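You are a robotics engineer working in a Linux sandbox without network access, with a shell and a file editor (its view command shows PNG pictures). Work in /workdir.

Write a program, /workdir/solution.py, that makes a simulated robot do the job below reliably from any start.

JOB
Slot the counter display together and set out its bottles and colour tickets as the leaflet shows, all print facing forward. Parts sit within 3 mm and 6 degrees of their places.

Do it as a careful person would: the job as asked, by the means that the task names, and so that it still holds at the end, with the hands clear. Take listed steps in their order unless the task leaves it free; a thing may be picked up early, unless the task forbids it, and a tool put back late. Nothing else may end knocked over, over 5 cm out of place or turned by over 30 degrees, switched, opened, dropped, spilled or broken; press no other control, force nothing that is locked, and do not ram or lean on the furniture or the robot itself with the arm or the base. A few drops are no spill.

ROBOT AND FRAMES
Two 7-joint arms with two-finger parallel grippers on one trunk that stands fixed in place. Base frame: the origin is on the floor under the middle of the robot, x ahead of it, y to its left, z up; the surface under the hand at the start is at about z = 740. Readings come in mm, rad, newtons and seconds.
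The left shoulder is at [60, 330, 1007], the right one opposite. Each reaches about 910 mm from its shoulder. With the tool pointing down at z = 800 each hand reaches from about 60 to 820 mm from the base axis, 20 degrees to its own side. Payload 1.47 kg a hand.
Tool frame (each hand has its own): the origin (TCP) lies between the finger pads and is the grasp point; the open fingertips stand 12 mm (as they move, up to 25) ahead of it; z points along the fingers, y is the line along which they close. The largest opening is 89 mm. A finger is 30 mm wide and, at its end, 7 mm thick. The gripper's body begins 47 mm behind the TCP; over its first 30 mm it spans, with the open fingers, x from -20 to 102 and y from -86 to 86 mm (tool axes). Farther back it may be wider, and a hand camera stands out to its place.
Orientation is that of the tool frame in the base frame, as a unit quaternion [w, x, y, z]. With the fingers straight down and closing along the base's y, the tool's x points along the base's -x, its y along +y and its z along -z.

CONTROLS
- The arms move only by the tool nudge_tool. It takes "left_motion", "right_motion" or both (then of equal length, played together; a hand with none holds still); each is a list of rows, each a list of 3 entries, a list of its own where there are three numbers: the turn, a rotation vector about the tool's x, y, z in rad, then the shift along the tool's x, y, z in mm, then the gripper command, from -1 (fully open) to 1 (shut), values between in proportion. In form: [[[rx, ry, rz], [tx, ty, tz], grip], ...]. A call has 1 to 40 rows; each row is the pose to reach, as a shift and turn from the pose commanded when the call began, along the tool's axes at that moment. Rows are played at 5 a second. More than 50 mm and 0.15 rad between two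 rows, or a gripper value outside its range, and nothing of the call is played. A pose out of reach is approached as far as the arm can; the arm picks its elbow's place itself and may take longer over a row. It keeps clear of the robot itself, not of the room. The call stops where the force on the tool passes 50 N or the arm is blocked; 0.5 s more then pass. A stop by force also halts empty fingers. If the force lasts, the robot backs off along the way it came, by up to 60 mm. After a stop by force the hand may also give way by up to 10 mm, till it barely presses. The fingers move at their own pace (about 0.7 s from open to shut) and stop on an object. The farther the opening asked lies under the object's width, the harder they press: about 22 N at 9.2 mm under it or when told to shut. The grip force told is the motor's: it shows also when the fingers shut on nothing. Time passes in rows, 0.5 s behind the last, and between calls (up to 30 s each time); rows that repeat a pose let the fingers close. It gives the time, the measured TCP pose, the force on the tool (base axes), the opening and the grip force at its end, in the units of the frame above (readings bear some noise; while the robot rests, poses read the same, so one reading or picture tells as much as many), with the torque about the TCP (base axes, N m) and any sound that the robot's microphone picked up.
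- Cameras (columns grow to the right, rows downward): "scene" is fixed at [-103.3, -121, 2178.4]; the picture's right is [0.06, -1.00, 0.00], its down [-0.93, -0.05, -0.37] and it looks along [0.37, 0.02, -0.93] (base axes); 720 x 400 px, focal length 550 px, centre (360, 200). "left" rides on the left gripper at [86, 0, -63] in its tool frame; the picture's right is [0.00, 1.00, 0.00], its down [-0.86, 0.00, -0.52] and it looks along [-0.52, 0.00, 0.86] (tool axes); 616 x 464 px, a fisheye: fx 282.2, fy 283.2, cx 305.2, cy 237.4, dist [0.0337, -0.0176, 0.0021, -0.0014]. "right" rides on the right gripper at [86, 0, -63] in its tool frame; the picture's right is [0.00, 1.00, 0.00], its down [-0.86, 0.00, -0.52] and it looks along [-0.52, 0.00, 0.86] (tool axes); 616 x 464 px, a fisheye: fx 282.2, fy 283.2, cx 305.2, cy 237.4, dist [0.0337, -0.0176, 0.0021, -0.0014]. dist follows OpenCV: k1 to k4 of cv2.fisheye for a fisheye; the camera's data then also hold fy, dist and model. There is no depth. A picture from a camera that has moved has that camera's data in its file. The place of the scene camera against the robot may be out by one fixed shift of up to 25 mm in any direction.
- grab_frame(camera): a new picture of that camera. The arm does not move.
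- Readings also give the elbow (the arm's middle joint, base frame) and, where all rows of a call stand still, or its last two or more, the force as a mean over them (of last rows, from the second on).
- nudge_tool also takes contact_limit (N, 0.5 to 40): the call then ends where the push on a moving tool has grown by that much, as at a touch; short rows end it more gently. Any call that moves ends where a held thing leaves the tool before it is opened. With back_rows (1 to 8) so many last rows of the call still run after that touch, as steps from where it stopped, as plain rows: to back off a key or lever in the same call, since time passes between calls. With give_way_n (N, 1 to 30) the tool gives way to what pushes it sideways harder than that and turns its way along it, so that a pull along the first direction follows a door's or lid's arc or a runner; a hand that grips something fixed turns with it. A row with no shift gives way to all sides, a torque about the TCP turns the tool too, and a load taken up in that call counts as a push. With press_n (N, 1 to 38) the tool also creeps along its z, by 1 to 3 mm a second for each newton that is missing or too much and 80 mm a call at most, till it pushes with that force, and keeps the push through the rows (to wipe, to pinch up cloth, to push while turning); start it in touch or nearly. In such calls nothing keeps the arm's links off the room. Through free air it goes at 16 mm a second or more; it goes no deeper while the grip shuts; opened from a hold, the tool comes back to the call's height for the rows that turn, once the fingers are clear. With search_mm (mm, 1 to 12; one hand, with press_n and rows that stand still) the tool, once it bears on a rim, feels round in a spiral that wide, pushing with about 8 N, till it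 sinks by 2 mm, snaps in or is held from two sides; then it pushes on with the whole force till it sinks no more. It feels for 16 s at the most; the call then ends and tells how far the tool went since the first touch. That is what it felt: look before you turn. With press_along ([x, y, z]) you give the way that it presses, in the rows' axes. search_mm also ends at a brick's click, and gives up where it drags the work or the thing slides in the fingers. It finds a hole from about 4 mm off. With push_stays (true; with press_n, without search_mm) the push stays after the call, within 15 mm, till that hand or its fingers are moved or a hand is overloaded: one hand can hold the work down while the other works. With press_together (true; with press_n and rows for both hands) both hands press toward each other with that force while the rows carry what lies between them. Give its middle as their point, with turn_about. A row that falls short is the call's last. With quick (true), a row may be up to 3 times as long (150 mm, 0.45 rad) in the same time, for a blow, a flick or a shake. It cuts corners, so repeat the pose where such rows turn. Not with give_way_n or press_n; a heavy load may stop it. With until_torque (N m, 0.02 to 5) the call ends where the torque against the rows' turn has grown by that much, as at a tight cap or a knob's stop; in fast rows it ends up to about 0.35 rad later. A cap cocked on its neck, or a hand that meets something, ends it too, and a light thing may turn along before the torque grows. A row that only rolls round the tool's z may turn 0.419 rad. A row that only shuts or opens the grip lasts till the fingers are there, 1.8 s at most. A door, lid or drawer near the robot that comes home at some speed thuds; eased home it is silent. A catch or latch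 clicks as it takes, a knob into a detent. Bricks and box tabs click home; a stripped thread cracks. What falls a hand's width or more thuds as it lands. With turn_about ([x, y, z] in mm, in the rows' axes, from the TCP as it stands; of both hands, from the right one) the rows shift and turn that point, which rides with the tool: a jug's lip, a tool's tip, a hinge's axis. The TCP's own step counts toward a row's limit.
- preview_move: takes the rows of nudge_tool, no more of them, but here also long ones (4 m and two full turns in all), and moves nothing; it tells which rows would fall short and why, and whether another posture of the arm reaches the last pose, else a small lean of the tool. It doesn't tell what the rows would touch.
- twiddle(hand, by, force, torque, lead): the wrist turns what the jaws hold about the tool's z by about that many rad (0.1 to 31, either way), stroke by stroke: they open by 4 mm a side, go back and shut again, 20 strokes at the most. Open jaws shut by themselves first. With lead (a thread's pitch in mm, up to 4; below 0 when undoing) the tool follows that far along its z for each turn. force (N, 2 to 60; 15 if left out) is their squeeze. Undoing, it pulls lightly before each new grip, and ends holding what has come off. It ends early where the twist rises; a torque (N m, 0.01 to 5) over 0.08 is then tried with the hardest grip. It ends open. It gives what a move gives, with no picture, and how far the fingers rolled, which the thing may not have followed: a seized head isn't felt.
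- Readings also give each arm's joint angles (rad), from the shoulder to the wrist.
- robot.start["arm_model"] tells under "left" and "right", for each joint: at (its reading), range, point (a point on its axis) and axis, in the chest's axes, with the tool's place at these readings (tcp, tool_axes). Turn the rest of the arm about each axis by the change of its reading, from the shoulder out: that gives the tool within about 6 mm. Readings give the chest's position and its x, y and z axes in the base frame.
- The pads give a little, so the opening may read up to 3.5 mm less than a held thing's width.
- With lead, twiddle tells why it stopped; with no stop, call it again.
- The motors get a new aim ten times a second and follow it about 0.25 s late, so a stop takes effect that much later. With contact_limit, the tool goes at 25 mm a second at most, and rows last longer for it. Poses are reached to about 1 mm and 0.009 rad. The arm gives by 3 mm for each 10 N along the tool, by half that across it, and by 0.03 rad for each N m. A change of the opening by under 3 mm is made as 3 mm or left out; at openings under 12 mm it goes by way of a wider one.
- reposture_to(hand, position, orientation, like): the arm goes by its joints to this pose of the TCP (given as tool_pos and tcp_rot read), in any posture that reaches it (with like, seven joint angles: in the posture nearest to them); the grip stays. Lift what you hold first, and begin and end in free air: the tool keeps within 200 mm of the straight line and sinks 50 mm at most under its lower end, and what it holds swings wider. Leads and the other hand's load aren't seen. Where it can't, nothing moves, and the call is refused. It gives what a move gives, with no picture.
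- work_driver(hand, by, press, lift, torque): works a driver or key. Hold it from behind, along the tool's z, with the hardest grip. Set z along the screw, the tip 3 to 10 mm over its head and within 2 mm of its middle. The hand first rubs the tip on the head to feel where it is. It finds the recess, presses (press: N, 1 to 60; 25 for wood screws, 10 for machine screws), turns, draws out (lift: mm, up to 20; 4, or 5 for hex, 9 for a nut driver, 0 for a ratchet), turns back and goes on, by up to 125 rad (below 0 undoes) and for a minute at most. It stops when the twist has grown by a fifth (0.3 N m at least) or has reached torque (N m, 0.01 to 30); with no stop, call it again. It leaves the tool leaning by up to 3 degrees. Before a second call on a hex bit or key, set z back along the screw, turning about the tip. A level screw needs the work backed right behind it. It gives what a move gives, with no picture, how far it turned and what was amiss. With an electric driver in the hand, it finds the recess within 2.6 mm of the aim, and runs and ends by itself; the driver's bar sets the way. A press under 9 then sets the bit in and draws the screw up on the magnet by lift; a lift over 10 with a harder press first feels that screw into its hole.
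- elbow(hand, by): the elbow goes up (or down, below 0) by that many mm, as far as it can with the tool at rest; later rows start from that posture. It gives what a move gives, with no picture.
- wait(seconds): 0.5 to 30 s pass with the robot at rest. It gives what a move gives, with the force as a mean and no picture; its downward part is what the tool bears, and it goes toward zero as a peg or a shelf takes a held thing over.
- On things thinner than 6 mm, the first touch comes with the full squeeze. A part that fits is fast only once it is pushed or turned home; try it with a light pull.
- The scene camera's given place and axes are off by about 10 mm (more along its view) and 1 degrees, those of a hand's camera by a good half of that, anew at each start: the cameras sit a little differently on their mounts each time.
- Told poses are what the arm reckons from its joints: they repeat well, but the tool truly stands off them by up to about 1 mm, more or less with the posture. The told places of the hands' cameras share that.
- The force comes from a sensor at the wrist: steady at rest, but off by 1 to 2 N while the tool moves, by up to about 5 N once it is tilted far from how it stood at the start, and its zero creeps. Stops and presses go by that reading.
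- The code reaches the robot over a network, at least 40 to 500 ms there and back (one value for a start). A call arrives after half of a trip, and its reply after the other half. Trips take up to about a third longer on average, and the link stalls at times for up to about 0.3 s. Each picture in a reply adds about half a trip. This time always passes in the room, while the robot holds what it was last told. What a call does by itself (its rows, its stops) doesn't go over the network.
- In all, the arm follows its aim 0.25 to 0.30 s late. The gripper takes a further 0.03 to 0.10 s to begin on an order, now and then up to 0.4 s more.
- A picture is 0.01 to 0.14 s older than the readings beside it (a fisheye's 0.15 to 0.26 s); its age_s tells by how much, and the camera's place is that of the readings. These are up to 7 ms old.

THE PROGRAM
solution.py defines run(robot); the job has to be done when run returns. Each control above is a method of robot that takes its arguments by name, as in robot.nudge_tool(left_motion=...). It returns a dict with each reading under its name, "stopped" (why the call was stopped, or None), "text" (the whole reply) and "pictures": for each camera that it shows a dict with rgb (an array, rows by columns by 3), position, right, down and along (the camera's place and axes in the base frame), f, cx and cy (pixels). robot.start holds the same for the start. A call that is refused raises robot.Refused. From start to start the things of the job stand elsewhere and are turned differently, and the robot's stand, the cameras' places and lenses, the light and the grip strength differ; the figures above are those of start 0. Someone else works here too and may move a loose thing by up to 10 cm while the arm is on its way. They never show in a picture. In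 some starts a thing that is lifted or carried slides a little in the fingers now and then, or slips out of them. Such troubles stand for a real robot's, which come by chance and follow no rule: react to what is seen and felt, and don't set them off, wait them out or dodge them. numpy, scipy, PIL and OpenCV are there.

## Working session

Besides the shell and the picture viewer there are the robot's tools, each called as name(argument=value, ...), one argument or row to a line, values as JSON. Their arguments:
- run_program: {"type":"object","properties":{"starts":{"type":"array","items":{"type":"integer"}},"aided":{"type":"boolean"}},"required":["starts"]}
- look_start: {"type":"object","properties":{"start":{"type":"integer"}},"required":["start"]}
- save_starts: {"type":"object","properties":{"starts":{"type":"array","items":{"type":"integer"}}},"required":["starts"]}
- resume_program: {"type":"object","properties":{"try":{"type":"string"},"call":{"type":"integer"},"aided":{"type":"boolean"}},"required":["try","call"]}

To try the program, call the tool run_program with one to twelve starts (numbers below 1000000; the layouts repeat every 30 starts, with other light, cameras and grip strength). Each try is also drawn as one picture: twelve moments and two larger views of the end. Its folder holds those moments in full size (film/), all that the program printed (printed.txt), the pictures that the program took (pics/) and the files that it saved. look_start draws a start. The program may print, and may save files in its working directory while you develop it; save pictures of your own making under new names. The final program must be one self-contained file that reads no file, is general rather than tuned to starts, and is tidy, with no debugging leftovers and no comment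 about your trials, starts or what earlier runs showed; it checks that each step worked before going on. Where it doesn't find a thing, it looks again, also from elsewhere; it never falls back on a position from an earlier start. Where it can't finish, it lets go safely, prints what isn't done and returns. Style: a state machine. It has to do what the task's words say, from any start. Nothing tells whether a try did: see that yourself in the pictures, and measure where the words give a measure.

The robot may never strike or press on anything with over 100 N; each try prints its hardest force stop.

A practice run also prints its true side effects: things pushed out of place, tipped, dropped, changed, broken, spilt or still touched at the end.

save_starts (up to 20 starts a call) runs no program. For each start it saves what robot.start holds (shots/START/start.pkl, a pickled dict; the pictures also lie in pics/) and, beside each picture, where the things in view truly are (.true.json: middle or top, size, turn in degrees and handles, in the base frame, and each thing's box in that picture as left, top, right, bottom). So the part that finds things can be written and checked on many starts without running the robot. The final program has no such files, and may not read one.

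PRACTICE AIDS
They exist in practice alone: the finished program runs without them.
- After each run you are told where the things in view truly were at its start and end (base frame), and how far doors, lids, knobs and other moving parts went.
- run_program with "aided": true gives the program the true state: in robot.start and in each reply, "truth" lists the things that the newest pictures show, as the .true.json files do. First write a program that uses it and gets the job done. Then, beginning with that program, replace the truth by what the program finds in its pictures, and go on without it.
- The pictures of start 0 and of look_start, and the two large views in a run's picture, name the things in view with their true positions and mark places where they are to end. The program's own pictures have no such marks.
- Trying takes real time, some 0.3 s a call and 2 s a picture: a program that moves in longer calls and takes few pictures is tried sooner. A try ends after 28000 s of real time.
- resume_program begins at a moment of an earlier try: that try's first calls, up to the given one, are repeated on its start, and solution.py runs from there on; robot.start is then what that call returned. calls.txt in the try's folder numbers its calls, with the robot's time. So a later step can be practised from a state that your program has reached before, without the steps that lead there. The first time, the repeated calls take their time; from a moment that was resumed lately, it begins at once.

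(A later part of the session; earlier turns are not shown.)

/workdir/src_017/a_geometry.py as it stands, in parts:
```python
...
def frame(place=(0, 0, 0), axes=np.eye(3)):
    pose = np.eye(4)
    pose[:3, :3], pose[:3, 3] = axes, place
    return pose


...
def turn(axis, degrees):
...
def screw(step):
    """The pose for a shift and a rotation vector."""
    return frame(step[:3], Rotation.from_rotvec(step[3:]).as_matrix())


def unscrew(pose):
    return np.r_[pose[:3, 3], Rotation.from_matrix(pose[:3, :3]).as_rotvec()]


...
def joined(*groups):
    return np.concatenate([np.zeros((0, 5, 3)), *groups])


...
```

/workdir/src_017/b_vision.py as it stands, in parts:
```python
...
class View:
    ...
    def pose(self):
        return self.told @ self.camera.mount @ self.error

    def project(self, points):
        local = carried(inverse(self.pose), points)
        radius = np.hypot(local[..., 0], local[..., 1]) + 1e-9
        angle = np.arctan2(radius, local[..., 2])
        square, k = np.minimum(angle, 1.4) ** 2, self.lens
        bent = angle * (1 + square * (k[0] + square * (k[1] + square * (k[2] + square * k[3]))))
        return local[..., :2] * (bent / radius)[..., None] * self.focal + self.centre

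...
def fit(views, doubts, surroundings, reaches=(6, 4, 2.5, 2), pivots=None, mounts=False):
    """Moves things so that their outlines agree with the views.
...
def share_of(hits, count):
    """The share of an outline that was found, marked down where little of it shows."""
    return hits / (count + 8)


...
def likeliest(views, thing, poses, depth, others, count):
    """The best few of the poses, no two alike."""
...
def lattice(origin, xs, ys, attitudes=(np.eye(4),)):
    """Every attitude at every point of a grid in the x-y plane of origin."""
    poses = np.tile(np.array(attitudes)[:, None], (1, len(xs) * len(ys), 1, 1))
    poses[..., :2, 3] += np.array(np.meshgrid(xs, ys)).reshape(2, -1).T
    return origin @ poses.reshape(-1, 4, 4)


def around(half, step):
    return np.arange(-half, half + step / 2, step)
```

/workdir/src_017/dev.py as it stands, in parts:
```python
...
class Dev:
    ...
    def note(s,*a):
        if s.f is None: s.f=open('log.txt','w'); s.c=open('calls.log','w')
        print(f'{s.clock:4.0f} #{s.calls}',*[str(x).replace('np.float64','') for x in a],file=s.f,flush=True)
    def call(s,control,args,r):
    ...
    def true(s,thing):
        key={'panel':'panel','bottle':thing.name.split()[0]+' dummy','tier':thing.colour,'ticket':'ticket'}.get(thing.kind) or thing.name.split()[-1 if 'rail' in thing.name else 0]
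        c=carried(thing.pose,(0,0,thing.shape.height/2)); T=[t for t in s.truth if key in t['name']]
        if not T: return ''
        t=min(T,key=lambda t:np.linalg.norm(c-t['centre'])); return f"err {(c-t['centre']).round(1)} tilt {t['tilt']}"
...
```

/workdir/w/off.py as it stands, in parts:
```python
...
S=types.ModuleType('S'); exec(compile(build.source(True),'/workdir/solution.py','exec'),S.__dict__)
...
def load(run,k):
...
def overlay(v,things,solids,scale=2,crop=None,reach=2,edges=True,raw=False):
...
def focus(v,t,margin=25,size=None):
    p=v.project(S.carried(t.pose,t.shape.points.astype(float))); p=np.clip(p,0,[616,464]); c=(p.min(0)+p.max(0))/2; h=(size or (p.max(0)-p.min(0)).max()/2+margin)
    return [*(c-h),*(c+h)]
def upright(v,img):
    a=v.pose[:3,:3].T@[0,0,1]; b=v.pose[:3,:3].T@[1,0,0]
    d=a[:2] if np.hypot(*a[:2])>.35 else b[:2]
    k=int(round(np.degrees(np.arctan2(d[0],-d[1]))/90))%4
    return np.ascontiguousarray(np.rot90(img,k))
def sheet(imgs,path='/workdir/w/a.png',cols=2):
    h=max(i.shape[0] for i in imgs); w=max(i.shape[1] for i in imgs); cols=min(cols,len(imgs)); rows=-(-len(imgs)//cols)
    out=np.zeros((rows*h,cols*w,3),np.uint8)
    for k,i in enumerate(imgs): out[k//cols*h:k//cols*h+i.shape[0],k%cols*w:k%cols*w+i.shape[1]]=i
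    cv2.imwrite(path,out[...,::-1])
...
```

View /workdir/runs/017_start33/film.png

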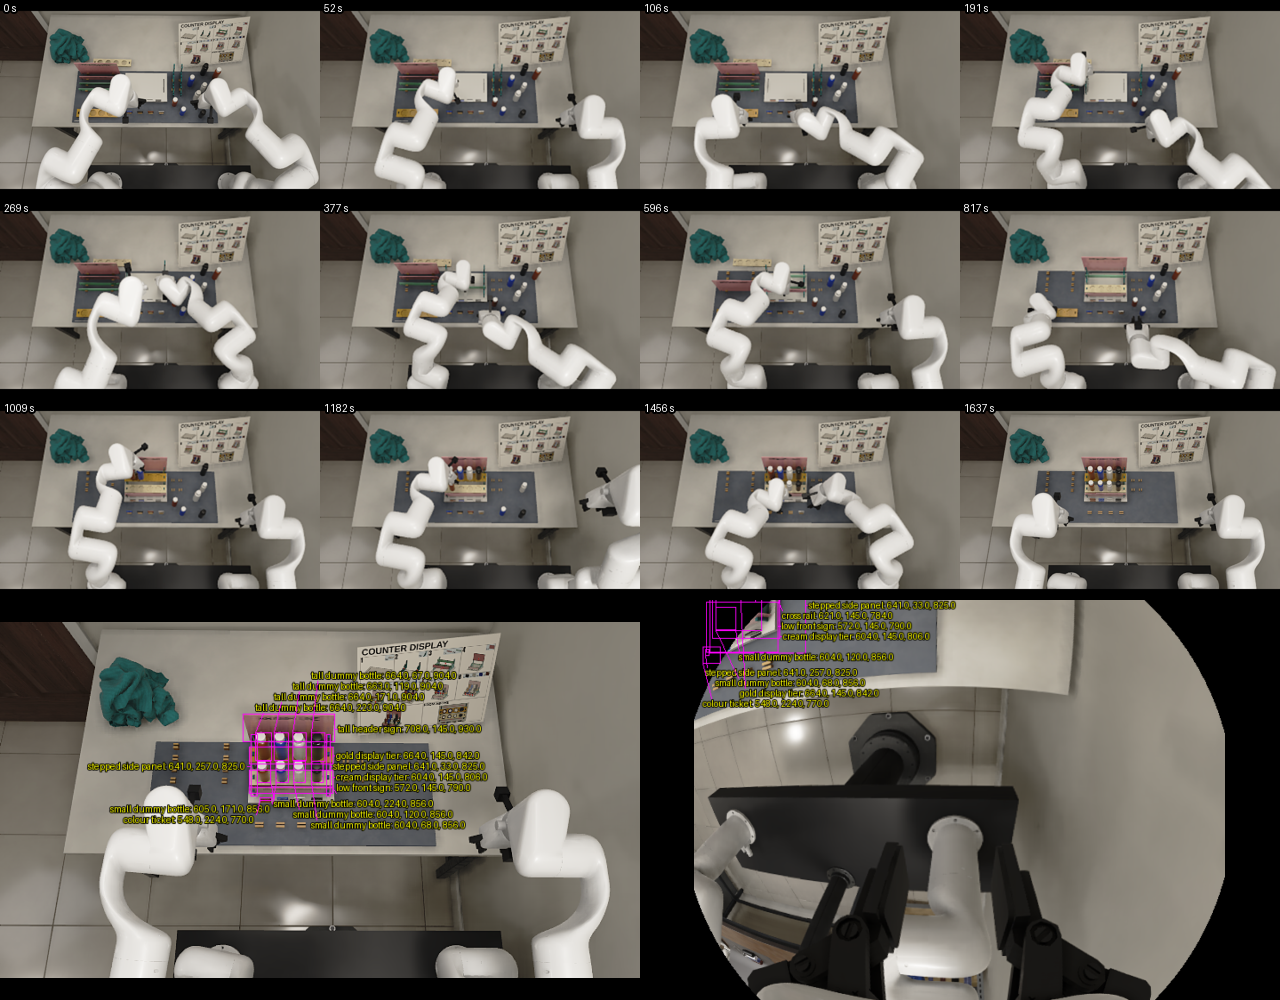

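```bash
cd /workdir/w; cat > z1.py <<'E'
from off import *
imgs=[]
J,V,T,d=load('017_33',74)
for v in V:
    c=focus(v,J.by['header sign'],size=150); 
    p=v.project(J.base.pose[:3,3]+[0,0,100]); c=[p[0]-170,p[1]-170,p[0]+170,p[1]+170]
    imgs.append(upright(v,overlay(v,[],J.solids,640/340,c,raw=True)))
for k in (62,63):
  J,V,T,d=load('017_33',k)
  for v in V[:1]:
    c=focus(v,T[0],size=80); imgs.append(upright(v,overlay(v,[],J.solids,4,c,raw=True)))
sheet(imgs)
E
python z1.py
```

```text
(no output)
```

View /workdir/w/a.png

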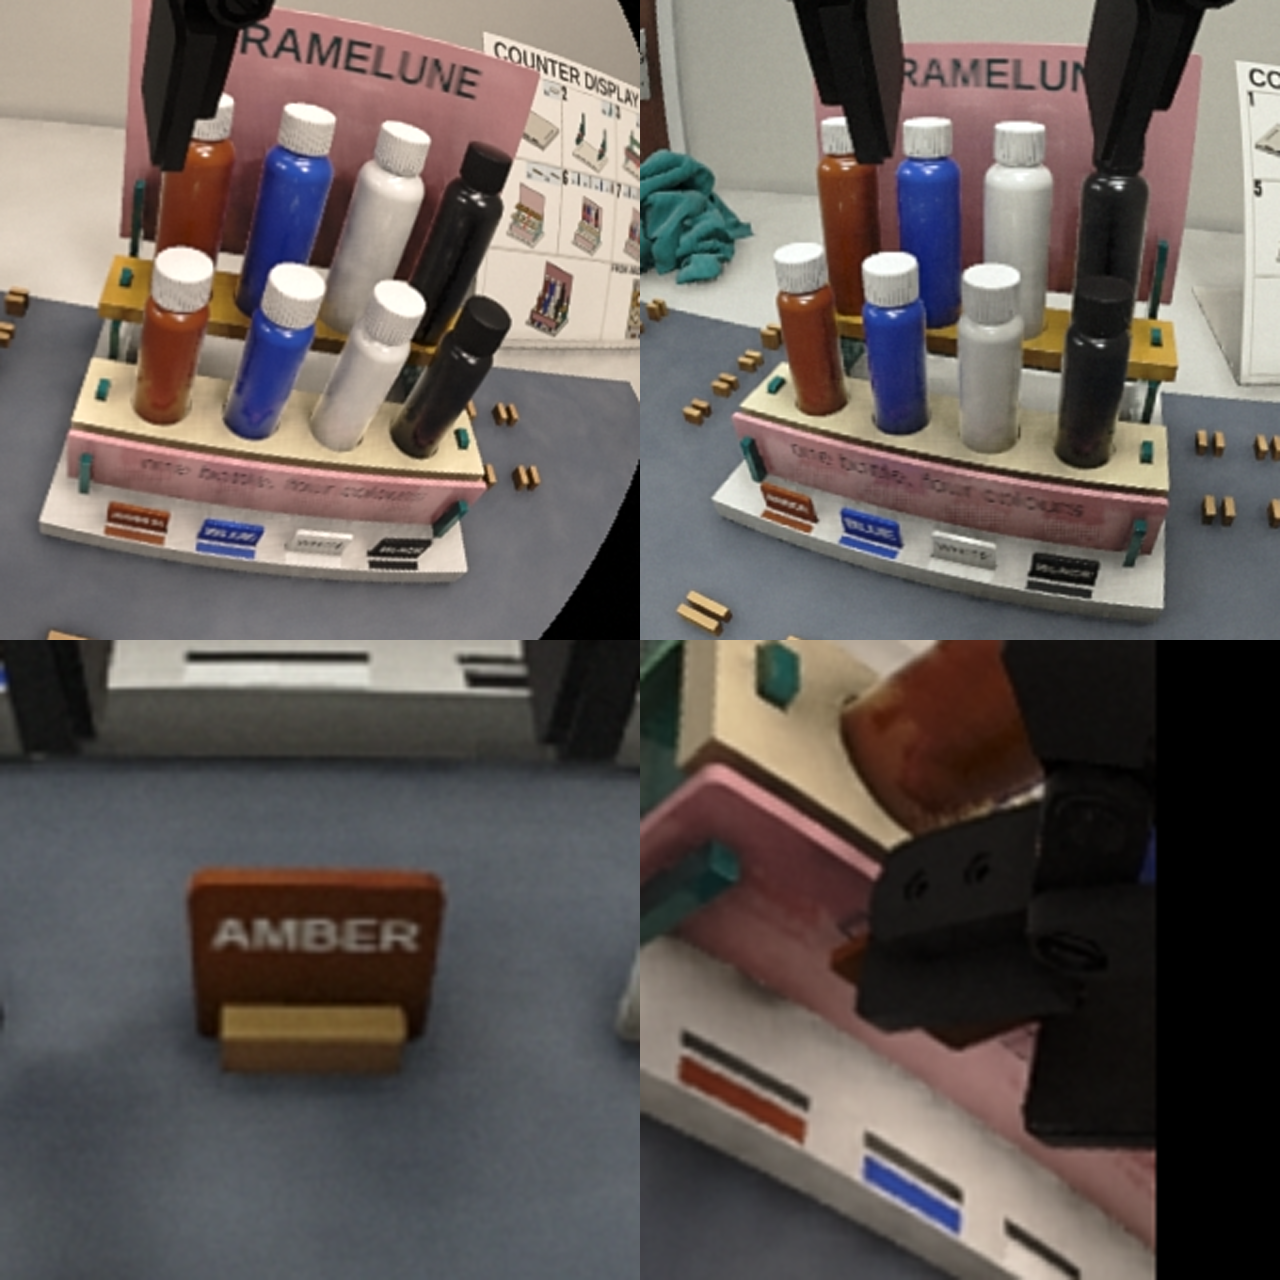

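```bash
cd /workdir/w; head -32 ../runs/017_start31/log.txt | cut -c1-200; FULL=1 SZ=420 COLS=4 python off.py 017_31 1
```

```text
   1 #1 begin
  27 #11 base [(0.57), (0.37), (0.22)]
  27 #11 == survey  real 26
 118 #63 found middle rail [0.75] [-15.8 294.6 -21.2] r[ 0.1 -0.4  0.1] err [-8.  -1.5  7. ] tilt 0
 118 #63 found rear rail [0.72] [ 21.  294.7 -21. ] r[ 0.1 -2.6  0.1] err [-9.7 -1.5  7.4] tilt 0
 118 #63 found front sign [0.73] [ 57.  295.7 -21.6] r[ 0.2 -0.6  0.3] err [-11.3  -0.5   6.9] tilt 0
 118 #63 found left side panel [0.32, 0.35] None
 118 #63 found right side panel [0.34, 0.35] None
 118 #63 found header sign [0.37] None
 118 #63 found gold tier [0.44, 0.5, 0.4, 0.37] None
 118 #63 found tall amber bottle [0.32, 0.25, 0.27, 0.25, 0.22, 0.27, 0.23, 0.35] None
 118 #63 found tall blue bottle [0.46, 0.33, 0.31, 0.43, 0.3, 0.22, 0.34, 0.26] None
 118 #63 found tall black bottle [0.22, 0.24, 0.26, 0.15, 0.19, 0.42, 0.35, 0.24] None
 118 #63 found small amber bottle [0.5, 0.39, 0.36, 0.36, 0.29, 0.21, 0.28, 0.3] None
 118 #63 found small blue bottle [0.39, 0.53, 0.4, 0.51, 0.35, 0.32, 0.28, 0.31] None
 118 #63 found small black bottle [0.29, 0.33, 0.2, 0.3, 0.6, 0.41, 0.61, 0.64] [ -82.3 -435.4  -11. ] r[ 79.5  66.4 -75.6] err [ 14.8 -95.4 -35.8] tilt 0
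 118 #63 found amber ticket [0.35] None
 118 #63 found blue ticket [] None
 118 #63 found black ticket [0.29] None
 118 #63 found cream tier [0.66, 0.49, 0.66, 0.48] [-77.4 292.8 -24.2] r[-0.5  0.3 -0.1] err [-3.4 -3.1  3.9] tilt 0
 118 #63 found tall white bottle [0.45, 0.29, 0.18, 0.29, 0.39, 0.31, 0.38, 0.28] None
 118 #63 found small white bottle [0.47, 0.38, 0.31, 0.3, 0.39, 0.33, 0.29, 0.32] None
 118 #63 found white ticket [0.22, 0.24, 0.32, 0.51] None
 118 #63 cal 0.53 8 7 [671.34  88.74 777.32] [-3.8 -4.5 -1.1] [-8.7  5.6 10.2  6.1 18.9 -5.3] [-4.3 10.2  9.3 18.7 19.5  2. ] view err [0.4  0.24 0.19 0.87 0.99 0.76]
 118 #63 TROUBLE the cameras do not agree on the base
 118 #63 == recover  real 1048
 170 #74 base [(0.59), (0.23), (0.58)]
 170 #74 == survey  real 1089
 263 #128 found left side panel [0.41, 0.4] None
 263 #128 found right side panel [0.41, 0.4] None
 263 #128 found header sign [0.53] None
 263 #128 found gold tier [0.59, 0.62, 0.6, 0.49] [-166.   300.   -22.8] r[0.5 0.3 6.5] err [ 2.8 -3.6 -0.5] tilt 0
```

View /workdir/w/a.png

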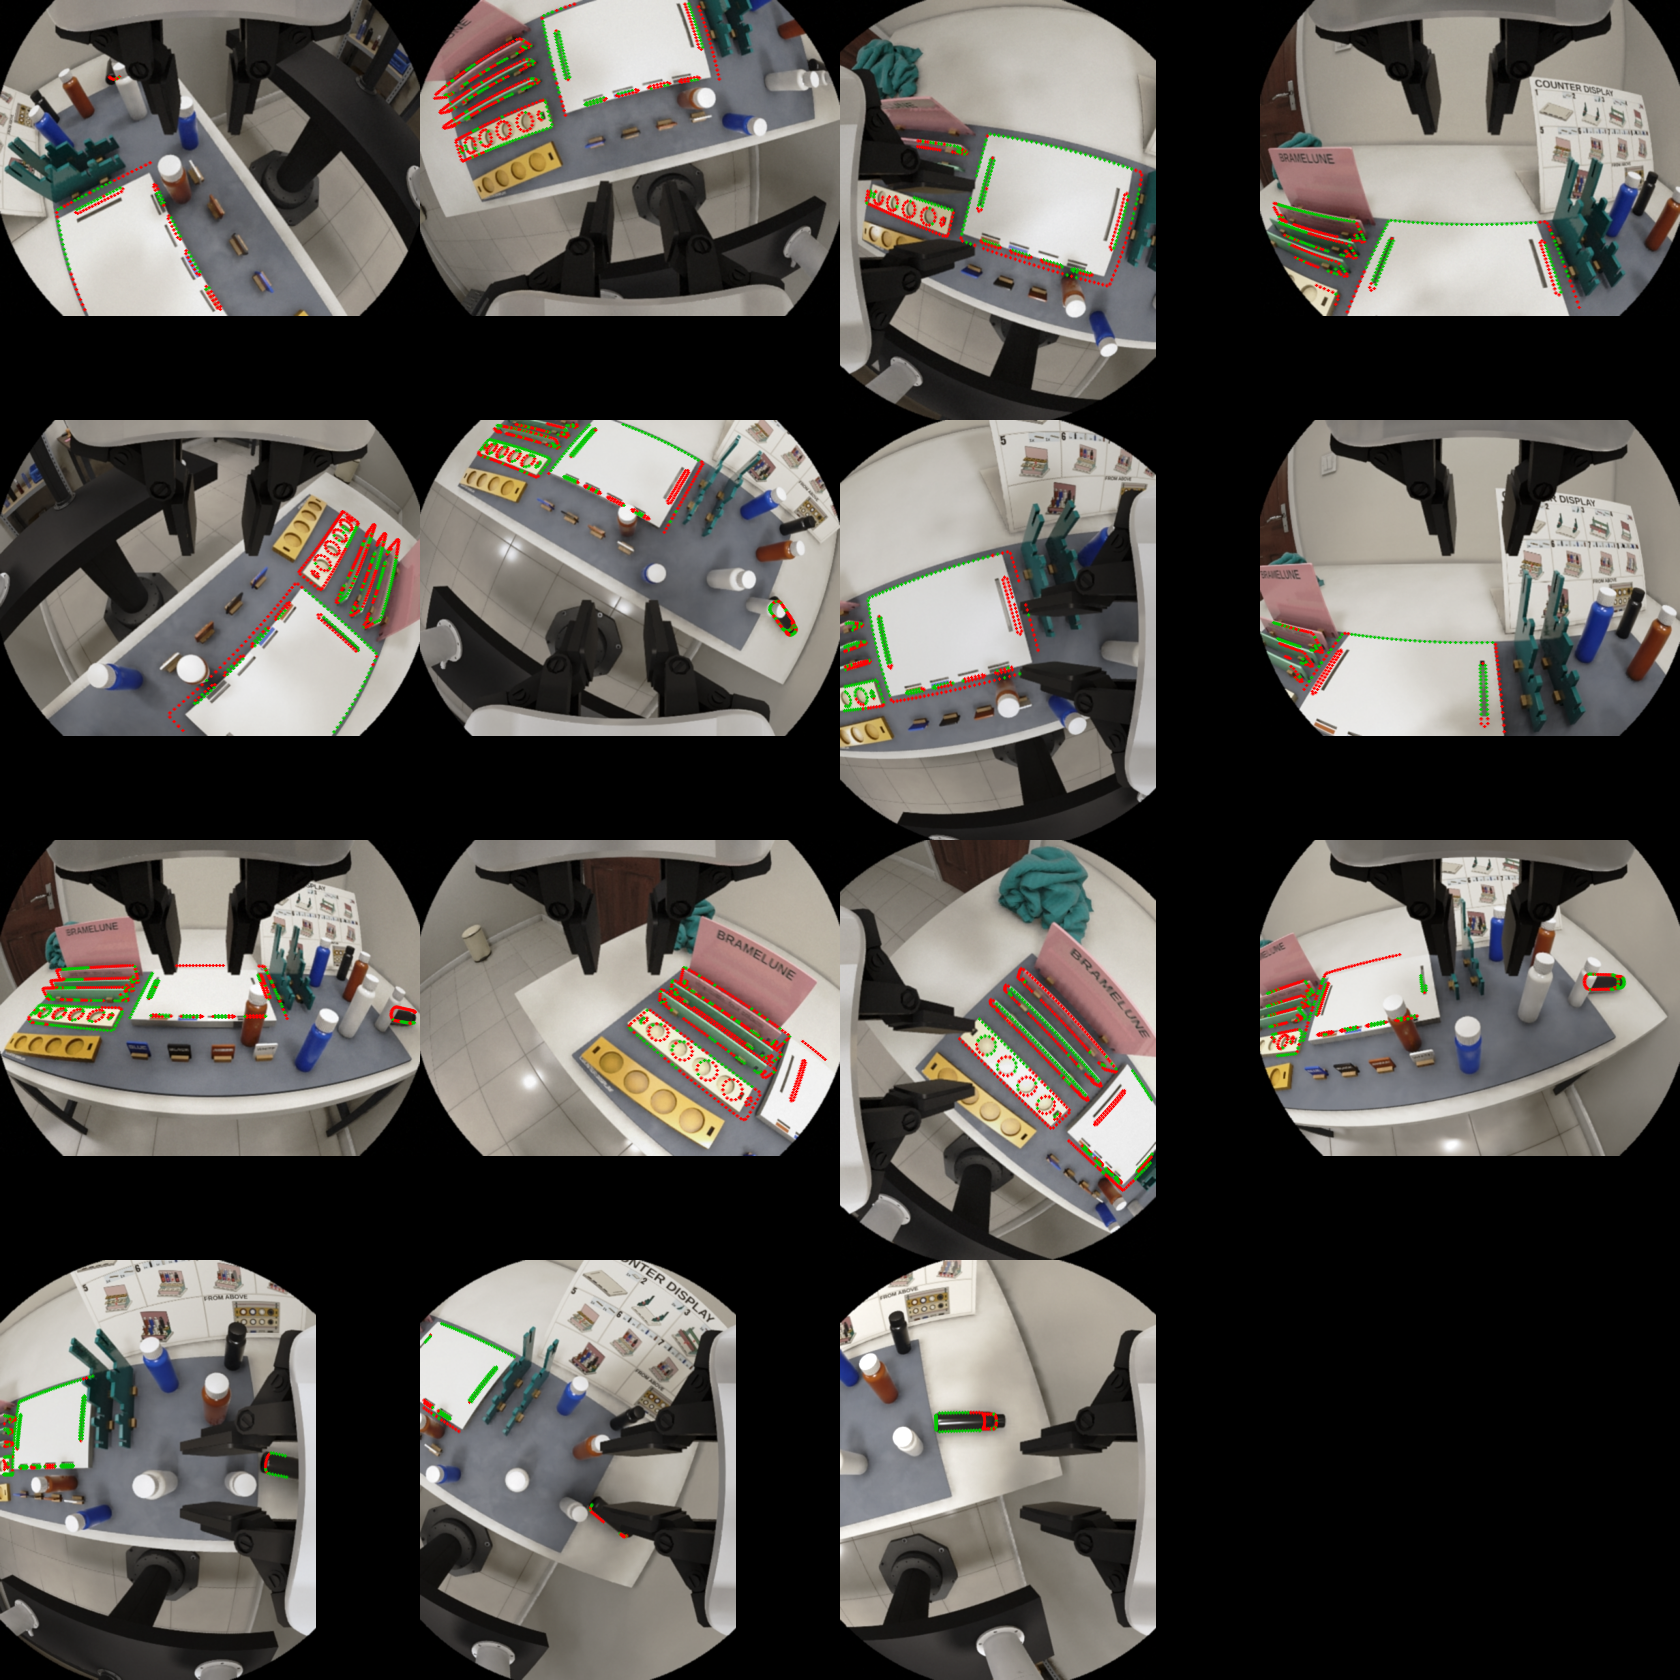

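```bash
cd /workdir/w; cat > c1.py <<'E'
from off import *
import time
from S_ import *
E
cat > c1.py <<'E'
from off import *
import time
g=S.__dict__; globals().update({k:v for k,v in g.items() if not k.startswith('__') and k not in('DEV','run','Job','line')})
runs=['017_%d'%s for s in (31,33,34,35,36,37,38,39,49,51,55,57)]
rng=np.random.default_rng(int(sys.argv[1]) if len(sys.argv)>1 else 0)
def spot(J,view,near,span,yaw,step):
    found=[(0,None)]
    poses=lattice(near,around(span,step),around(span,step),[turn('z',a) for a in yaw])
    seeds=likeliest([view],J.base,poses,.9*step,joined(),3)
    for seed in seeds:
        J.base.pose=seed
        found.append((share_of(*fit([view],{J.base:np.array([15,15,6,.004,.004,.08])},lambda t:joined(),(8,5,3,2))[J.base]),J.base.pose))
    return max(found,key=lambda r:r[0])
for r in runs:
    J,V,T,d=load(r,1); true=J.base.pose.copy(); good={a:a.camera.mount for a in J.arms}
    for trial in range(2):
        for a in J.arms: a.camera.mount=screw(rng.normal(0,1,6)*[2.5,2.5,3,.005,.005,.005])if trial else np.eye(4)
        for v in V: v.error=np.eye(4)
        t0=time.time()
        near=frame(true[:3,3]+rng.normal(0,8,3)*[1,1,0]); near[2,3]=766
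        R=[spot(J,v,near,32,(-4,-2,0,2,4),4) for v in V[:8]]
        P=np.array([unscrew(p) for s,p in R if s>.6])
        J.base.pose=screw(np.median(P,0)); seed=J.base.pose
        doubts={J.base:np.array([8,8,5,.002,.002,.02])}
        fit(V,doubts,lambda t:joined(),(14,9,6,4),mounts=True)
        sh=share_of(*fit(V,doubts,lambda t:joined(),(3,2),mounts=True)[J.base])
        print(r,[round(s,2) for s,p in R],(seed-true)[:3,3].round(1),'=>',round(sh,2),(J.base.pose-true)[:3,3].round(1),round(time.time()-t0))
E
python c1.py 2>&1 | sed 's/np.float64//g'
```

```text
017_31 [(0.72), (0.94), (0.94), (0.93), (0.73), (0.85), (0.94), (0.92)] [  9.9   5.5 -12.5] => 0.91 [ 11.7   7.3 -11.6] 2
017_31 [(0.93), (0.94), (0.94), (0.93), (0.73), (0.83), (0.94), (0.94)] [  9.7   9.8 -14.5] => 0.89 [ 11.4   7.3 -11.4] 2
017_33 [(0.8), (0.94), (0.94), (0.95), (0.93), (0.93), (0.93), (0.94)] [-1.7 -0.6 -1.8] => 0.94 [-0.   0.  -0.1] 2
017_33 [(0.73), (0.94), (0.93), (0.95), (0.93), (0.93), (0.93), (0.94)] [-1.8 -1.6 -3.7] => 0.94 [-0.1  0.1 -0.1] 2
017_34 [(0.92), (0.94), (0.94), (0.94), (0.92), (0.93), (0.92), (0.94)] [-0.9  2.3 -2.4] => 0.95 [-0. -0. -0.] 2
017_34 [(0.73), (0.94), (0.94), (0.94), (0.92), (0.93), (0.92), (0.93)] [ 0.2  2.1 -6.3] => 0.95 [-0.  0. -0.] 2
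017_35 [(0.92), (0.94), (0.94), (0.94), (0.92), (0.92), (0.94), (0.94)] [-1.9 -0.   3.3] => 0.93 [-0.  0. -0.] 2
017_35 [(0.92), (0.94), (0.94), (0.95), (0.92), (0.93), (0.94), (0.93)] [-0.6 -0.6  4.2] => 0.93 [-0.  0. -0.] 2
017_36 [(0.69), (0.94), (0.95), (0.95), (0.92), (0.93), (0.93), (0.94)] [ 2.1  0.1 -3.7] => 0.95 [-0.  0. -0.] 2
017_36 [(0.7), (0.69), (0.94), (0.95), (0.93), (0.93), (0.94), (0.94)] [ 1.3 -0.6 -3.3] => 0.95 [-0.  0. -0.] 2
017_37 [(0.9), (0.94), (0.94), (0.94), (0.93), (0.93), (0.93), (0.94)] [ 2.4 -0.7 -2.6] => 0.95 [-0.  0. -0.] 2
017_37 [(0.83), (0.94), (0.94), (0.94), (0.6), (0.93), (0.94), (0.94)] [ 1.7  0.5 -3.2] => 0.95 [-0.  0. -0.] 2
017_38 [(0.82), (0.94), (0.94), (0.95), (0.92), (0.93), (0.94), (0.95)] [ 0.9 -0.2 -0. ] => 0.95 [ 0.  0. -0.] 2
017_38 [(0.72), (0.94), (0.94), (0.95), (0.92), (0.93), (0.94), (0.94)] [ 1.5 -1.5 -1.3] => 0.95 [ 0.  0. -0.] 2
017_39 [(0.93), (0.93), (0.94), (0.94), (0.92), (0.93), (0.93), (0.95)] [-2.1  0.3  5.7] => 0.95 [-0.   0.  -0.1] 2
017_39 [(0.93), (0.93), (0.94), (0.94), (0.89), (0.93), (0.9), (0.95)] [-3.2  1.8  3.8] => 0.95 [ 0.   0.  -0.1] 2
017_49 [(0.93), (0.93), (0.95), (0.94), (0.93), (0.93), (0.92), (0.94)] [0.8 2.5 3.3] => 0.96 [-0.  0. -0.] 2
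017_49 [(0.93), (0.93), (0.95), (0.94), (0.92), (0.93), (0.92), (0.94)] [1.1 2.3 2.3] => 0.96 [-0.  0. -0.] 2
017_51 [(0.69), (0.79), (0.94), (0.94), (0.93), (0.94), (0.94), (0.95)] [-0.9  0.7  0.7] => 0.95 [-0.   0.  -0.1] 2
017_51 [(0.51), (0.94), (0.94), (0.75), (0.93), (0.94), (0.94), (0.95)] [ 1.1 -1.9  1.5] => 0.95 [-0.  0. -0.] 2
017_55 [(0.92), (0.65), (0.63), (0.73), (0.93), (0.93), (0.92), (0.94)] [ 0.7 -2.5 -3.9] => 0.95 [-0.   0.  -0.1] 2
017_55 [(0.92), (0.7), (0.57), (0.59), (0.93), (0.93), (0.92), (0.94)] [ 0.5 -5.9 -4.9] => 0.95 [-0.   0.  -0.1] 2
017_57 [(0.73), (0.93), (0.95), (0.81), (0.92), (0.93), (0.94), (0.94)] [ 0.3  0.9 -1.4] => 0.95 [ 0.   0.  -0.1] 2
017_57 [(0.93), (0.94), (0.94), (0.8), (0.92), (0.93), (0.94), (0.94)] [ 2.7  0.2 -5.7] => 0.95 [ 0.   0.  -0.1] 2
```

```bash
cd /workdir/w; grep -n "" ../runs/017_start57/log.txt | sed -n '96,185p' | grep -v "low.*MET" | cut -c1-190 | cut -d: -f2-; grep -n "low.*MET" ../runs/017_start57/log.txt | sed -n '18,34p' | cut -c1-100
```

```text
 755 #406 == approach cream tier real 1450
 765 #408 plan cream tier 0 2.0 left [ 16. -26.  30.] 85 90 lean 0 0
 773 #412 f30 hover 1 0.92 moved [-0.   0.   0.6] [ 0.3  0.1 -0. ] [-85.9 327.8 -18. ] r[ 0.2 -0.1 -5.1] err [-0.1 -0.1  0.1] tilt 0
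 779 #416 closed 16.4 17.0 [-0.1, -0.1, -0.1]
 807 #433 f31 held 3 0.93 moved [-0.6 -0.6  0.1] [ 0.  -0.  -0.3] err [ 0.5 -0.2 -0.1] tilt 0 l:0.3 r:0.3
 820 #440   low -2.5 [0. 0.]  [ 0.1  0.3 -0.1] [ 2.  3. -0.]
 822 #443 f32 held 1 0.9 moved [-0.3  0.1 -0.5] [0.  0.  0.1] err [ 0.5  0.1 -0.6] tilt 0 l:0.5 r:0.7
 829 #450 f33 inspect 2 0.93 moved [-0.5  0.2 -0.4] [ 0.   0.1 -0.1] [-29.   -0.3  33.5] r[0.  0.1 0. ] err [ 0.1 -0.1 -0.4] tilt 0 l:0.2 r:0.2
 829 #450 misfit 0.7 0.11
 829 #450 == approach gold tier real 1568
 829 #450 plan gold tier 0 14.9 left [-19.  26.  30.] 90 90 lean 0 0
 835 #453 f34 hover 1 0.78 moved [-0.4 -0.5  0.5] [0.4 0.  0.1] [-167.2  289.5  -18.2] r[ 0.2 -0.  -0. ] err [-0.4 -0.5  0.1] tilt 0
 842 #457 closed 12.7 12.540064205622889 [-2.0, 2.3, 3.4]
 844 #459 STOP stopped in row 4 (left hand): the held thing left the tool; the commanded pose is now the measured o
 844 #459 TROUBLE the gold tier left the fingers
 844 #459 == recover gold tier real 1590
 861 #466 == search gold tier real 1606
 879 #480 found gold tier [0.91] [-166.6  288.6  -19. ] r[ 0.3 -0.1 -0.1] err [ 0.1 -0.3 -0.7] tilt 0
 879 #480 == approach gold tier real 1631
 879 #480 plan gold tier 0 15.3 left [-19.  26.  30.] 90 90 lean 0 0
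 886 #483 f35 hover 1 0.81 moved [-0.4 -0.6  0.9] [ 0.   0.  -0.1] [-167.1  288.   -18.1] r[ 0.3 -0.1 -0.2] err [-0.3 -0.9  0.2] tilt 0
 893 #487 closed 12.7 12.540064205622889 [-1.4, -0.1, 2.1]
 926 #505 f36 held 3 0.91 moved [-0.5  0.3 -0.6] [-0.4  0.1 -0.1] err [-0.1 -0.2  0. ] tilt 0 l:0.5 r:0.3
 942 #515 f37 held 1 0.92 moved [ 0.2  0.5 -0.4] [ 0.1  0.1 -0. ] err [-0.2  0.1 -0.5] tilt 0 l:0.6 r:-0.1
 950 #522 f38 inspect 2 0.93 moved [-0.   0.7 -0.1] [0.1 0.  0. ] [31.4  0.  69.9] r[0.1 0.  0. ] err [ 0.5  0.3 -0.3] tilt 0 l:0.4 r:-0.1
 950 #522 misfit 0.2 0.06
 950 #522 == approach tall amber bottle real 1758
 958 #526 plan tall amber bottle 0 0.9 right [ -2.  -1. 136.] -150 -150 lean 12 0
 967 #533 f39 hover 1 0.78 moved [-0.1 -0.4  0.4] [-0.2  0.  -0. ] [  -3.6 -416.   -17.7] r[-0.4 -0.2 -0. ] err [ 0.4 -0.3 -0.1] tilt 0
 974 #537 closed 26.0 26.4 [0.3, -0.4, 0.4]
 992 #547 f40 held 2 0.74 moved [0.5 0.7 0.3] [0.6 0.3 0. ] err [ 0.1 -0.7  1.1] tilt 1
1005 #555   low -1.8 [0. 0.]  [-0.2  0.6  1.7] [ 3.  2. -6.]
1008 #557   low -1.6 [0. 0.]  [0.1 0.5 1.9] [-1. -2.  4.]
1120 #648 TROUBLE the tall amber bottle does not go in
1120 #648 == recover tall amber bottle real 2026
1152 #671 f41 held 3 0.75 moved [-1.  -0.5 -0.1] [-0.3  0.5  0. ] err [0.4 0.1 2. ] tilt 1
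1165 #679   low -1.3 [0. 0.]  [-0.5  0.2  2.1] [ 3. -1. -2.]
1168 #681   low -1.4 [0. 0.]  [0.1 1.  2. ] [ 5. -2. -3.]
1171 #683   low -1.4 [0. 0.]  [-0.2  0.7  2. ] [ 3. -1. -2.]
131:1006 #556   low -2.5 [0. 0.] MET [-0.1  0.5  1.9] [ 3.  2. -6.]
133:1010 #558   low -2.5 [0. 0.] MET [0.4 0.1 1.8] [-3. -2.  4.]
134:1011 #559   low -1.7 [0. 0.] MET [0.4 0.  1.8] [-3. -2.  4.]
135:1015 #562   low -1.7 [0.7 0. ] MET [1.3 0.6 1.7] [ 3.  2. -6.]
136:1019 #565   low -1.7 [-0.7  0. ] MET [-0.7  0.5  1.7] [-1. -2.  4.]
137:1022 #568   low -1.7 [0.  0.7] MET [-0.2  0.4  1.8] [-4.  2.  2.]
138:1026 #571   low -1.7 [ 0.  -0.7] MET [ 0.1 -1.6  2.1] [-4.  2.  2.]
139:1030 #574   low -1.7 [0.6 0.6] MET [0.3 1.1 1.8] [ 8.  1. -6.]
140:1033 #577   low -1.7 [ 0.6 -0.6] MET [ 0.6 -0.   1.8] [-1. -2.  4.]
141:1037 #580   low -1.7 [-0.6  0.6] MET [-0.4  0.5  1.8] [-0. -1. -4.]
142:1040 #583   low -1.7 [-0.6 -0.6] MET [-0.5 -0.9  1.9] [-1. -2.  4.]
143:1044 #586   low -1.7 [1.4 0. ] MET [ 1.4 -0.4  1.8] [-2.  0.  4.]
144:1047 #589   low -1.7 [-1.4  0. ] MET [-1.   0.5  1.8] [-1.  2. -6.]
145:1051 #592   low -1.7 [0.  1.4] MET [-0.4  1.1  2. ] [-2.  2.  4.]
146:1055 #595   low -1.7 [ 0.  -1.4] MET [-0.1 -0.8  1.9] [-0.  3.  4.]
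147:1058 #598   low -1.7 [2.1 0. ] MET [1.8 0.6 1.6] [ 6. -2. -6.]
148:1060 #599   low -2.5 [2.1 0. ] MET [2.1 0.4 1.7] [ 5. -4. -6.]
```

```bash
cd /workdir/w; awk '/approach white ticket/{f=1} f' ../runs/017_start55/log.txt | grep -v "low" | head -30 | cut -c1-170;  awk '/approach white ticket/{f=1} f' ../runs/017_start55/log.txt | grep "MET" | sed -n '1,8p;28,32p' | cut -c1-100; grep -A12 "approach header" ../runs/017_start36/log.txt | head -34 | cut -c1-170
```

```text
1873 #861 == approach white ticket real 2829
1888 #867 plan white ticket 0 4.3 left [-6.  0. 42.] 0 0 lean 14 0
1896 #870 f71 hover 1 0.81 moved [0.2 0.7 0.1] [ 0.   1.8 -0.1] [-160.3  -95.4  -17.7] r[-0.   1.5  0.3] 
1905 #874 closed 34.0 34 [0.9, 0.8, 0.3]
1925 #886 f72 held 2 0.73 moved [-2.1  0.1 -2.8] [-0. -0. -0.] 
2001 #928 TROUBLE the white ticket does not go in
2001 #928 == recover white ticket real 3179
2014 #937 f73 held 2 0.47 moved [-0.2 -0.3 -0.5] [ 0.  -0.1 -0. ] 
2073 #970 TROUBLE the white ticket does not go in
2073 #970 == recover white ticket real 3417
2109 #986 f74 held 3 0.86 moved [ 2.4  0.1 -1.9] [ 0.  -1.8  0. ] 
2162 #1017 TROUBLE the white ticket does not go in
2162 #1017 == recover white ticket real 3670
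2166 #1019 == put_back white ticket real 3680
2198 #1033 f75 held 2 0.51 moved [0.2 0.5 0.9] [ 0.   0.1 -0.1] 
2242 #1058 TROUBLE the white ticket does not go in
2242 #1058 == recover white ticket real 3882
2252 #1066 f76 held 2 0.81 moved [ 1.5  0.3 -7.6] [ 0.1 -3.2 -0. ] 
2275 #1080 f77 inspect 2 0.87 moved [-0.2 -0.  -0.1] [ 0.  -1.7 -0. ] [-160.6  -95.5  -17.8] r[ 0.  -0.2  0.3] 
2275 #1080 misfit 0.25 1.73
2275 #1080 == approach white ticket real 3948
2285 #1082 plan white ticket 3 4.8 right [-10.   0.  41.] 0 0 lean 8 0
2292 #1085 f78 hover 1 0.79 moved [-0.1 -0.6 -0. ] [ 0.  -0.6  0. ] [-160.7  -96.1  -17.8] r[ 0.1 -0.8  0.3] 
2300 #1089 closed 34.0 34 [-2.1, 0.0, 2.7]
2322 #1102 f79 held 2 0.72 moved [-0.4  0.2  0.2] [-0.1  0.2  0.1] 
2355 #1122 f80 inspect 2 0.7 moved [-0.3  0.6  0.1] [-0.1 -0.   0. ] [-84.3 -25.4 -11.9] r[-0.1 -0.   0. ] 
2355 #1122 misfit 0.66 0.06
2355 #1122 == approach black ticket real 4109
2364 #1125 plan black ticket 0 4.2 right [-10.   0.  41.] 0 0 lean 8 0
2368 #1128 f81 hover 1 0.81 moved [ 0.1 -0.2 -0.2] [-0.  -1.1 -0.1] [-160.6   31.9  -18.1] r[-0.1  0.1 -0.5] 
1935 #891   low 9.5 [0. 0.] MET [-0.   0.4 14.5] [-1. -4.  5.]
1937 #892   low 11.0 [0. 0.] MET [ 0.2  0.3 14.5] [-1. -4.  5.]
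1940 #894   low 13.8 [1. 0.] MET [ 0.1  0.8 14.6] [-6.  3. -3.]
1942 #895   low 11.0 [0.1 0. ] MET [ 0.2  0.6 14.6] [-6.  3. -3.]
1946 #898   low 11.0 [-0.5  0. ] MET [-1.1  1.1 14.4] [-1. -4.  5.]
1952 #901   low 11.0 [1. 0.] MET [ 0.7  0.4 14.7] [-2. -2. -3.]
1958 #904   low 11.0 [-0.5  0. ] MET [-1.4  0.5 14.5] [-2. -8. -3.]
1964 #906   low 13.8 [3.2 0. ] MET [ 1.3  0.8 13.7] [10. 15.  2.]
2066 #966   low 1.4 [1.5 0. ] MET [-2.   0.5  2.2] [ 3.  5. -3.]
2068 #967   low -1.4 [-2.  0.] MET [-2.   0.4  2.2] [ 1.  5. -3.]
2071 #969   low 1.4 [-4.9  0. ] MET [-1.9  0.1  2.3] [-6. -1.  6.]
2073 #970   low -1.4 [-1.9  0. ] MET [-1.9  0.1  2.3] [-6. -1.  6.]
2120 #991   low 9.5 [0. 0.] MET [-0.5 -0.5 14.8] [ 7.  2. -2.]
 437 #237 == approach header sign real 993
 437 #237 plan header sign 0 0.0 left [  0.   0. 145.] 90 90 lean 0 0
 448 #242 f18 hover 1 0.66 moved [-0.1  1.8 -0.1] [-0.1  0.4  0. ] [ 95.5 291.9 -18.6] r[-0.1 -1.6 -0.1] err [-1.6  1.8 -0.2] tilt 0
 454 #246 closed 4.0 4 [-0.5, 0.2, -0.3]
 471 #255 f19 held 2 0.92 moved [ 0.8 -2.1  0.6] [ 0.2 -0.2  0.3] err [-0.4 -0.2  0.3] tilt 0
 480 #260   low 7.5 [0. 0.] MET [ 0.4  0.3 11.1] [ 2.  6. -2.]
 482 #261   low 7.6 [0. 0.] MET [ 0.8  0.3 10.9] [ 2. -2. -4.]
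 485 #264   low 7.6 [1.1 0. ] MET [ 1.3 -0.  11.1] [1. 2. 3.]
 489 #267   low 7.6 [0.1 0. ] MET [-0.3  0.6 11. ] [ 2. -8. -2.]
 492 #270   low 7.6 [0.6 0. ] MET [ 0.3  0.5 11.1] [1. 2. 6.]
 496 #273   low 7.6 [-0.4  0. ] MET [-0.7  0.1 10.5] [ 6. -4. -2.]
 502 #276   low 7.6 [1.5 0. ] MET [ 1.8  0.9 10.2] [-6.  6.  3.]
 510 #281   low -2.5 [-0.9  0. ] MET [-0.9 -0.5  0.2] [ 2. -8. -4.]
--
 602 #337 == approach header sign real 1273
 602 #337 plan header sign 0 0.1 left [  0.   2. 132.] 90 90 lean 10 0
 613 #342 f26 hover 1 0.15 moved [ 0.  -0.2 -0. ] [0.  0.7 0.2] [-18.3 288.4 -18.1] r[0.1 0.2 0.2] err [ 8.  -2.1  0.6] tilt 5
 613 #342 == search header sign real 1290
 643 #356 found header sign [0.88] [-17.9 289.8 -18.2] r[ 0.  -5.4 -0.1] err [ 0.5 -0.5  0.2] tilt 5
 643 #356 == approach header sign real 1363
 643 #356 plan header sign 0 0.1 left [  0.   2. 132.] 90 90 lean 10 0
 652 #360 f27 hover 1 0.81 moved [-0.2 -0.4 -0. ] [-0.  -0.1  0. ] [-18.1 289.3 -18.2] r[-0.  -5.5 -0. ] err [ 0.3 -0.9  0.1] tilt 5
 660 #364 closed 4.0 4 [-0.7, 0.2, -0.2]
 686 #377 f28 held 2 0.93 moved [0.6 0.3 0.2] [ 0.  -0.   0.1] err [ 0.3 -0.2  0.7] tilt 0 l:0.4 r:0.1
 702 #386   low -2.5 [0. 0.] MET [-0.3 -0.7  0.6] [-2.  3. -0.]
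 703 #388 f29 held 1 0.89 moved [ 0.3  0.3 -0.1] [0.3 0.1 0.2] err [-0.2 -0.3  0.3] tilt 0 l:0.6 r:0.0
 712 #395 f30 inspect 2 0.78 moved [ 0.1 -0.1  0.2] [ 0.  -0.3  0. ] [76.  -0.4 83.8] r[ 0.  -0.3  0. ] err [ 0.1 -0.7 -0.1] tilt 0 l:0.5 r:-0.0
 712 #395 misfit 0.45 0.3
 712 #395 == approach cream tier real 1484
 728 #401 plan cream tier 0 2.0 left [ 16. -26.  30.] 90 90 lean 0 0
 735 #406 f31 hover 1 0.88 moved [-0.4 -0.6  0.2] [0.1 0.1 0. ] [-85.1 289.1 -18.3] r[ 0.1 -0.1 -0. ] err [-0.3 -1.1  0.5] tilt 0
 742 #410 closed 16.8 17.0 [0.1, -0.8, 0.9]
```

```bash
cd /workdir/w; ls ../runs/017_start51/pics | head -70 | tr '\n' ' '; python - <<'E'
import json,glob
f=sorted(glob.glob('/workdir/runs/017_start51/pics/*true*'))
print(len(f))
t=json.load(open(glob.glob('/workdir/shots/21/pics/*scene*true.json')[0])); t=t if isinstance(t,list) else t['things']
for x in t[:3]: print(x)
E
grep -n "search\|found left" ../runs/017_start51/log.txt | head -12 | cut -c1-150; grep -c grab_frame ../runs/017_start51/calls.txt; for p in 35:74 51:77 38:372; do s=${p%:*}; c=${p#*:}; awk -v c=$c '$1<=c && /grab_frame/' ../runs/017_start$s/calls.txt | wc -l; done
```

```text
000_left.json 000_left.png 000_right.json 000_right.png 000_scene.json 000_scene.png 015_left.json 015_left.png 020_left.json 020_left.png 024_left.json 024_left.png 028_left.json 028_left.png 032_left.json 032_left.png 036_left.json 036_left.png 039_left.json 039_left.png 043_left.json 043_left.png 053_right.json 053_right.png 057_right.json 057_right.png 062_right.json 062_right.png 067_right.json 067_right.png 071_right.json 071_right.png 076_right.json 076_right.png 080_right.json 080_right.png 083_right.json 083_right.png 089_left.json 089_left.png 115_left.json 115_left.png 120_left.json 120_left.png 127_right.json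 127_right.png 131_right.json 131_right.png 136_right.json 136_right.png 139_right.json 139_right.png 143_right.json 143_right.png 146_right.json 146_right.png 155_left.json 155_left.png 159_left.json 159_left.png 163_left.json 163_left.png 166_left.json 166_left.png 169_left.json 169_left.png 173_left.json 173_left.png 176_left.json 176_left.png 0
{'name': 'stepped side panel', 'centre': [652.0, -75.0, 819.0], 'size': [6.0, 160.0, 142.0], 'yaw': -90.0, 'tilt': 0, 'foot_top_z': [748.0, 890.0], 'box': [372, 118, 397, 206]}
{'name': 'stepped side panel', 'centre': [652.0, -121.0, 819.0], 'size': [6.0, 160.0, 142.0], 'yaw': -90.0, 'tilt': 0, 'foot_top_z': [748.0, 890.0], 'box': [405, 124, 418, 163]}
{'name': 'tall header sign', 'centre': [725.0, 385.0, 828.0], 'size': [248.0, 4.0, 160.0], 'yaw': -90.0, 'tilt': 2, 'foot_top_z': [748.0, 908.0], 'box': [143, 49, 262, 113]}
4: 124 #65 found left side panel [0.71] [  19.5 -169.8  -18.4] r[0.1 0.1 0.1] err [ 1.   1.4 -0.6] tilt 0
33: 195 #89 == search left side panel real 674
34: 210 #96 found left side panel [0.23] None
35: 238 #110 found left side panel [] None
36: 251 #119 found left side panel [] None
37: 274 #134 found left side panel [] None
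38: 289 #143 found left side panel [] None
39: 303 #149 found left side panel [] None
40: 332 #166 found left side panel [] None
114: 753 #430 == search black ticket real 1514
115: 776 #439 found left side panel [] None
116: 803 #453 found left side panel [] None
87
17
17
59
```

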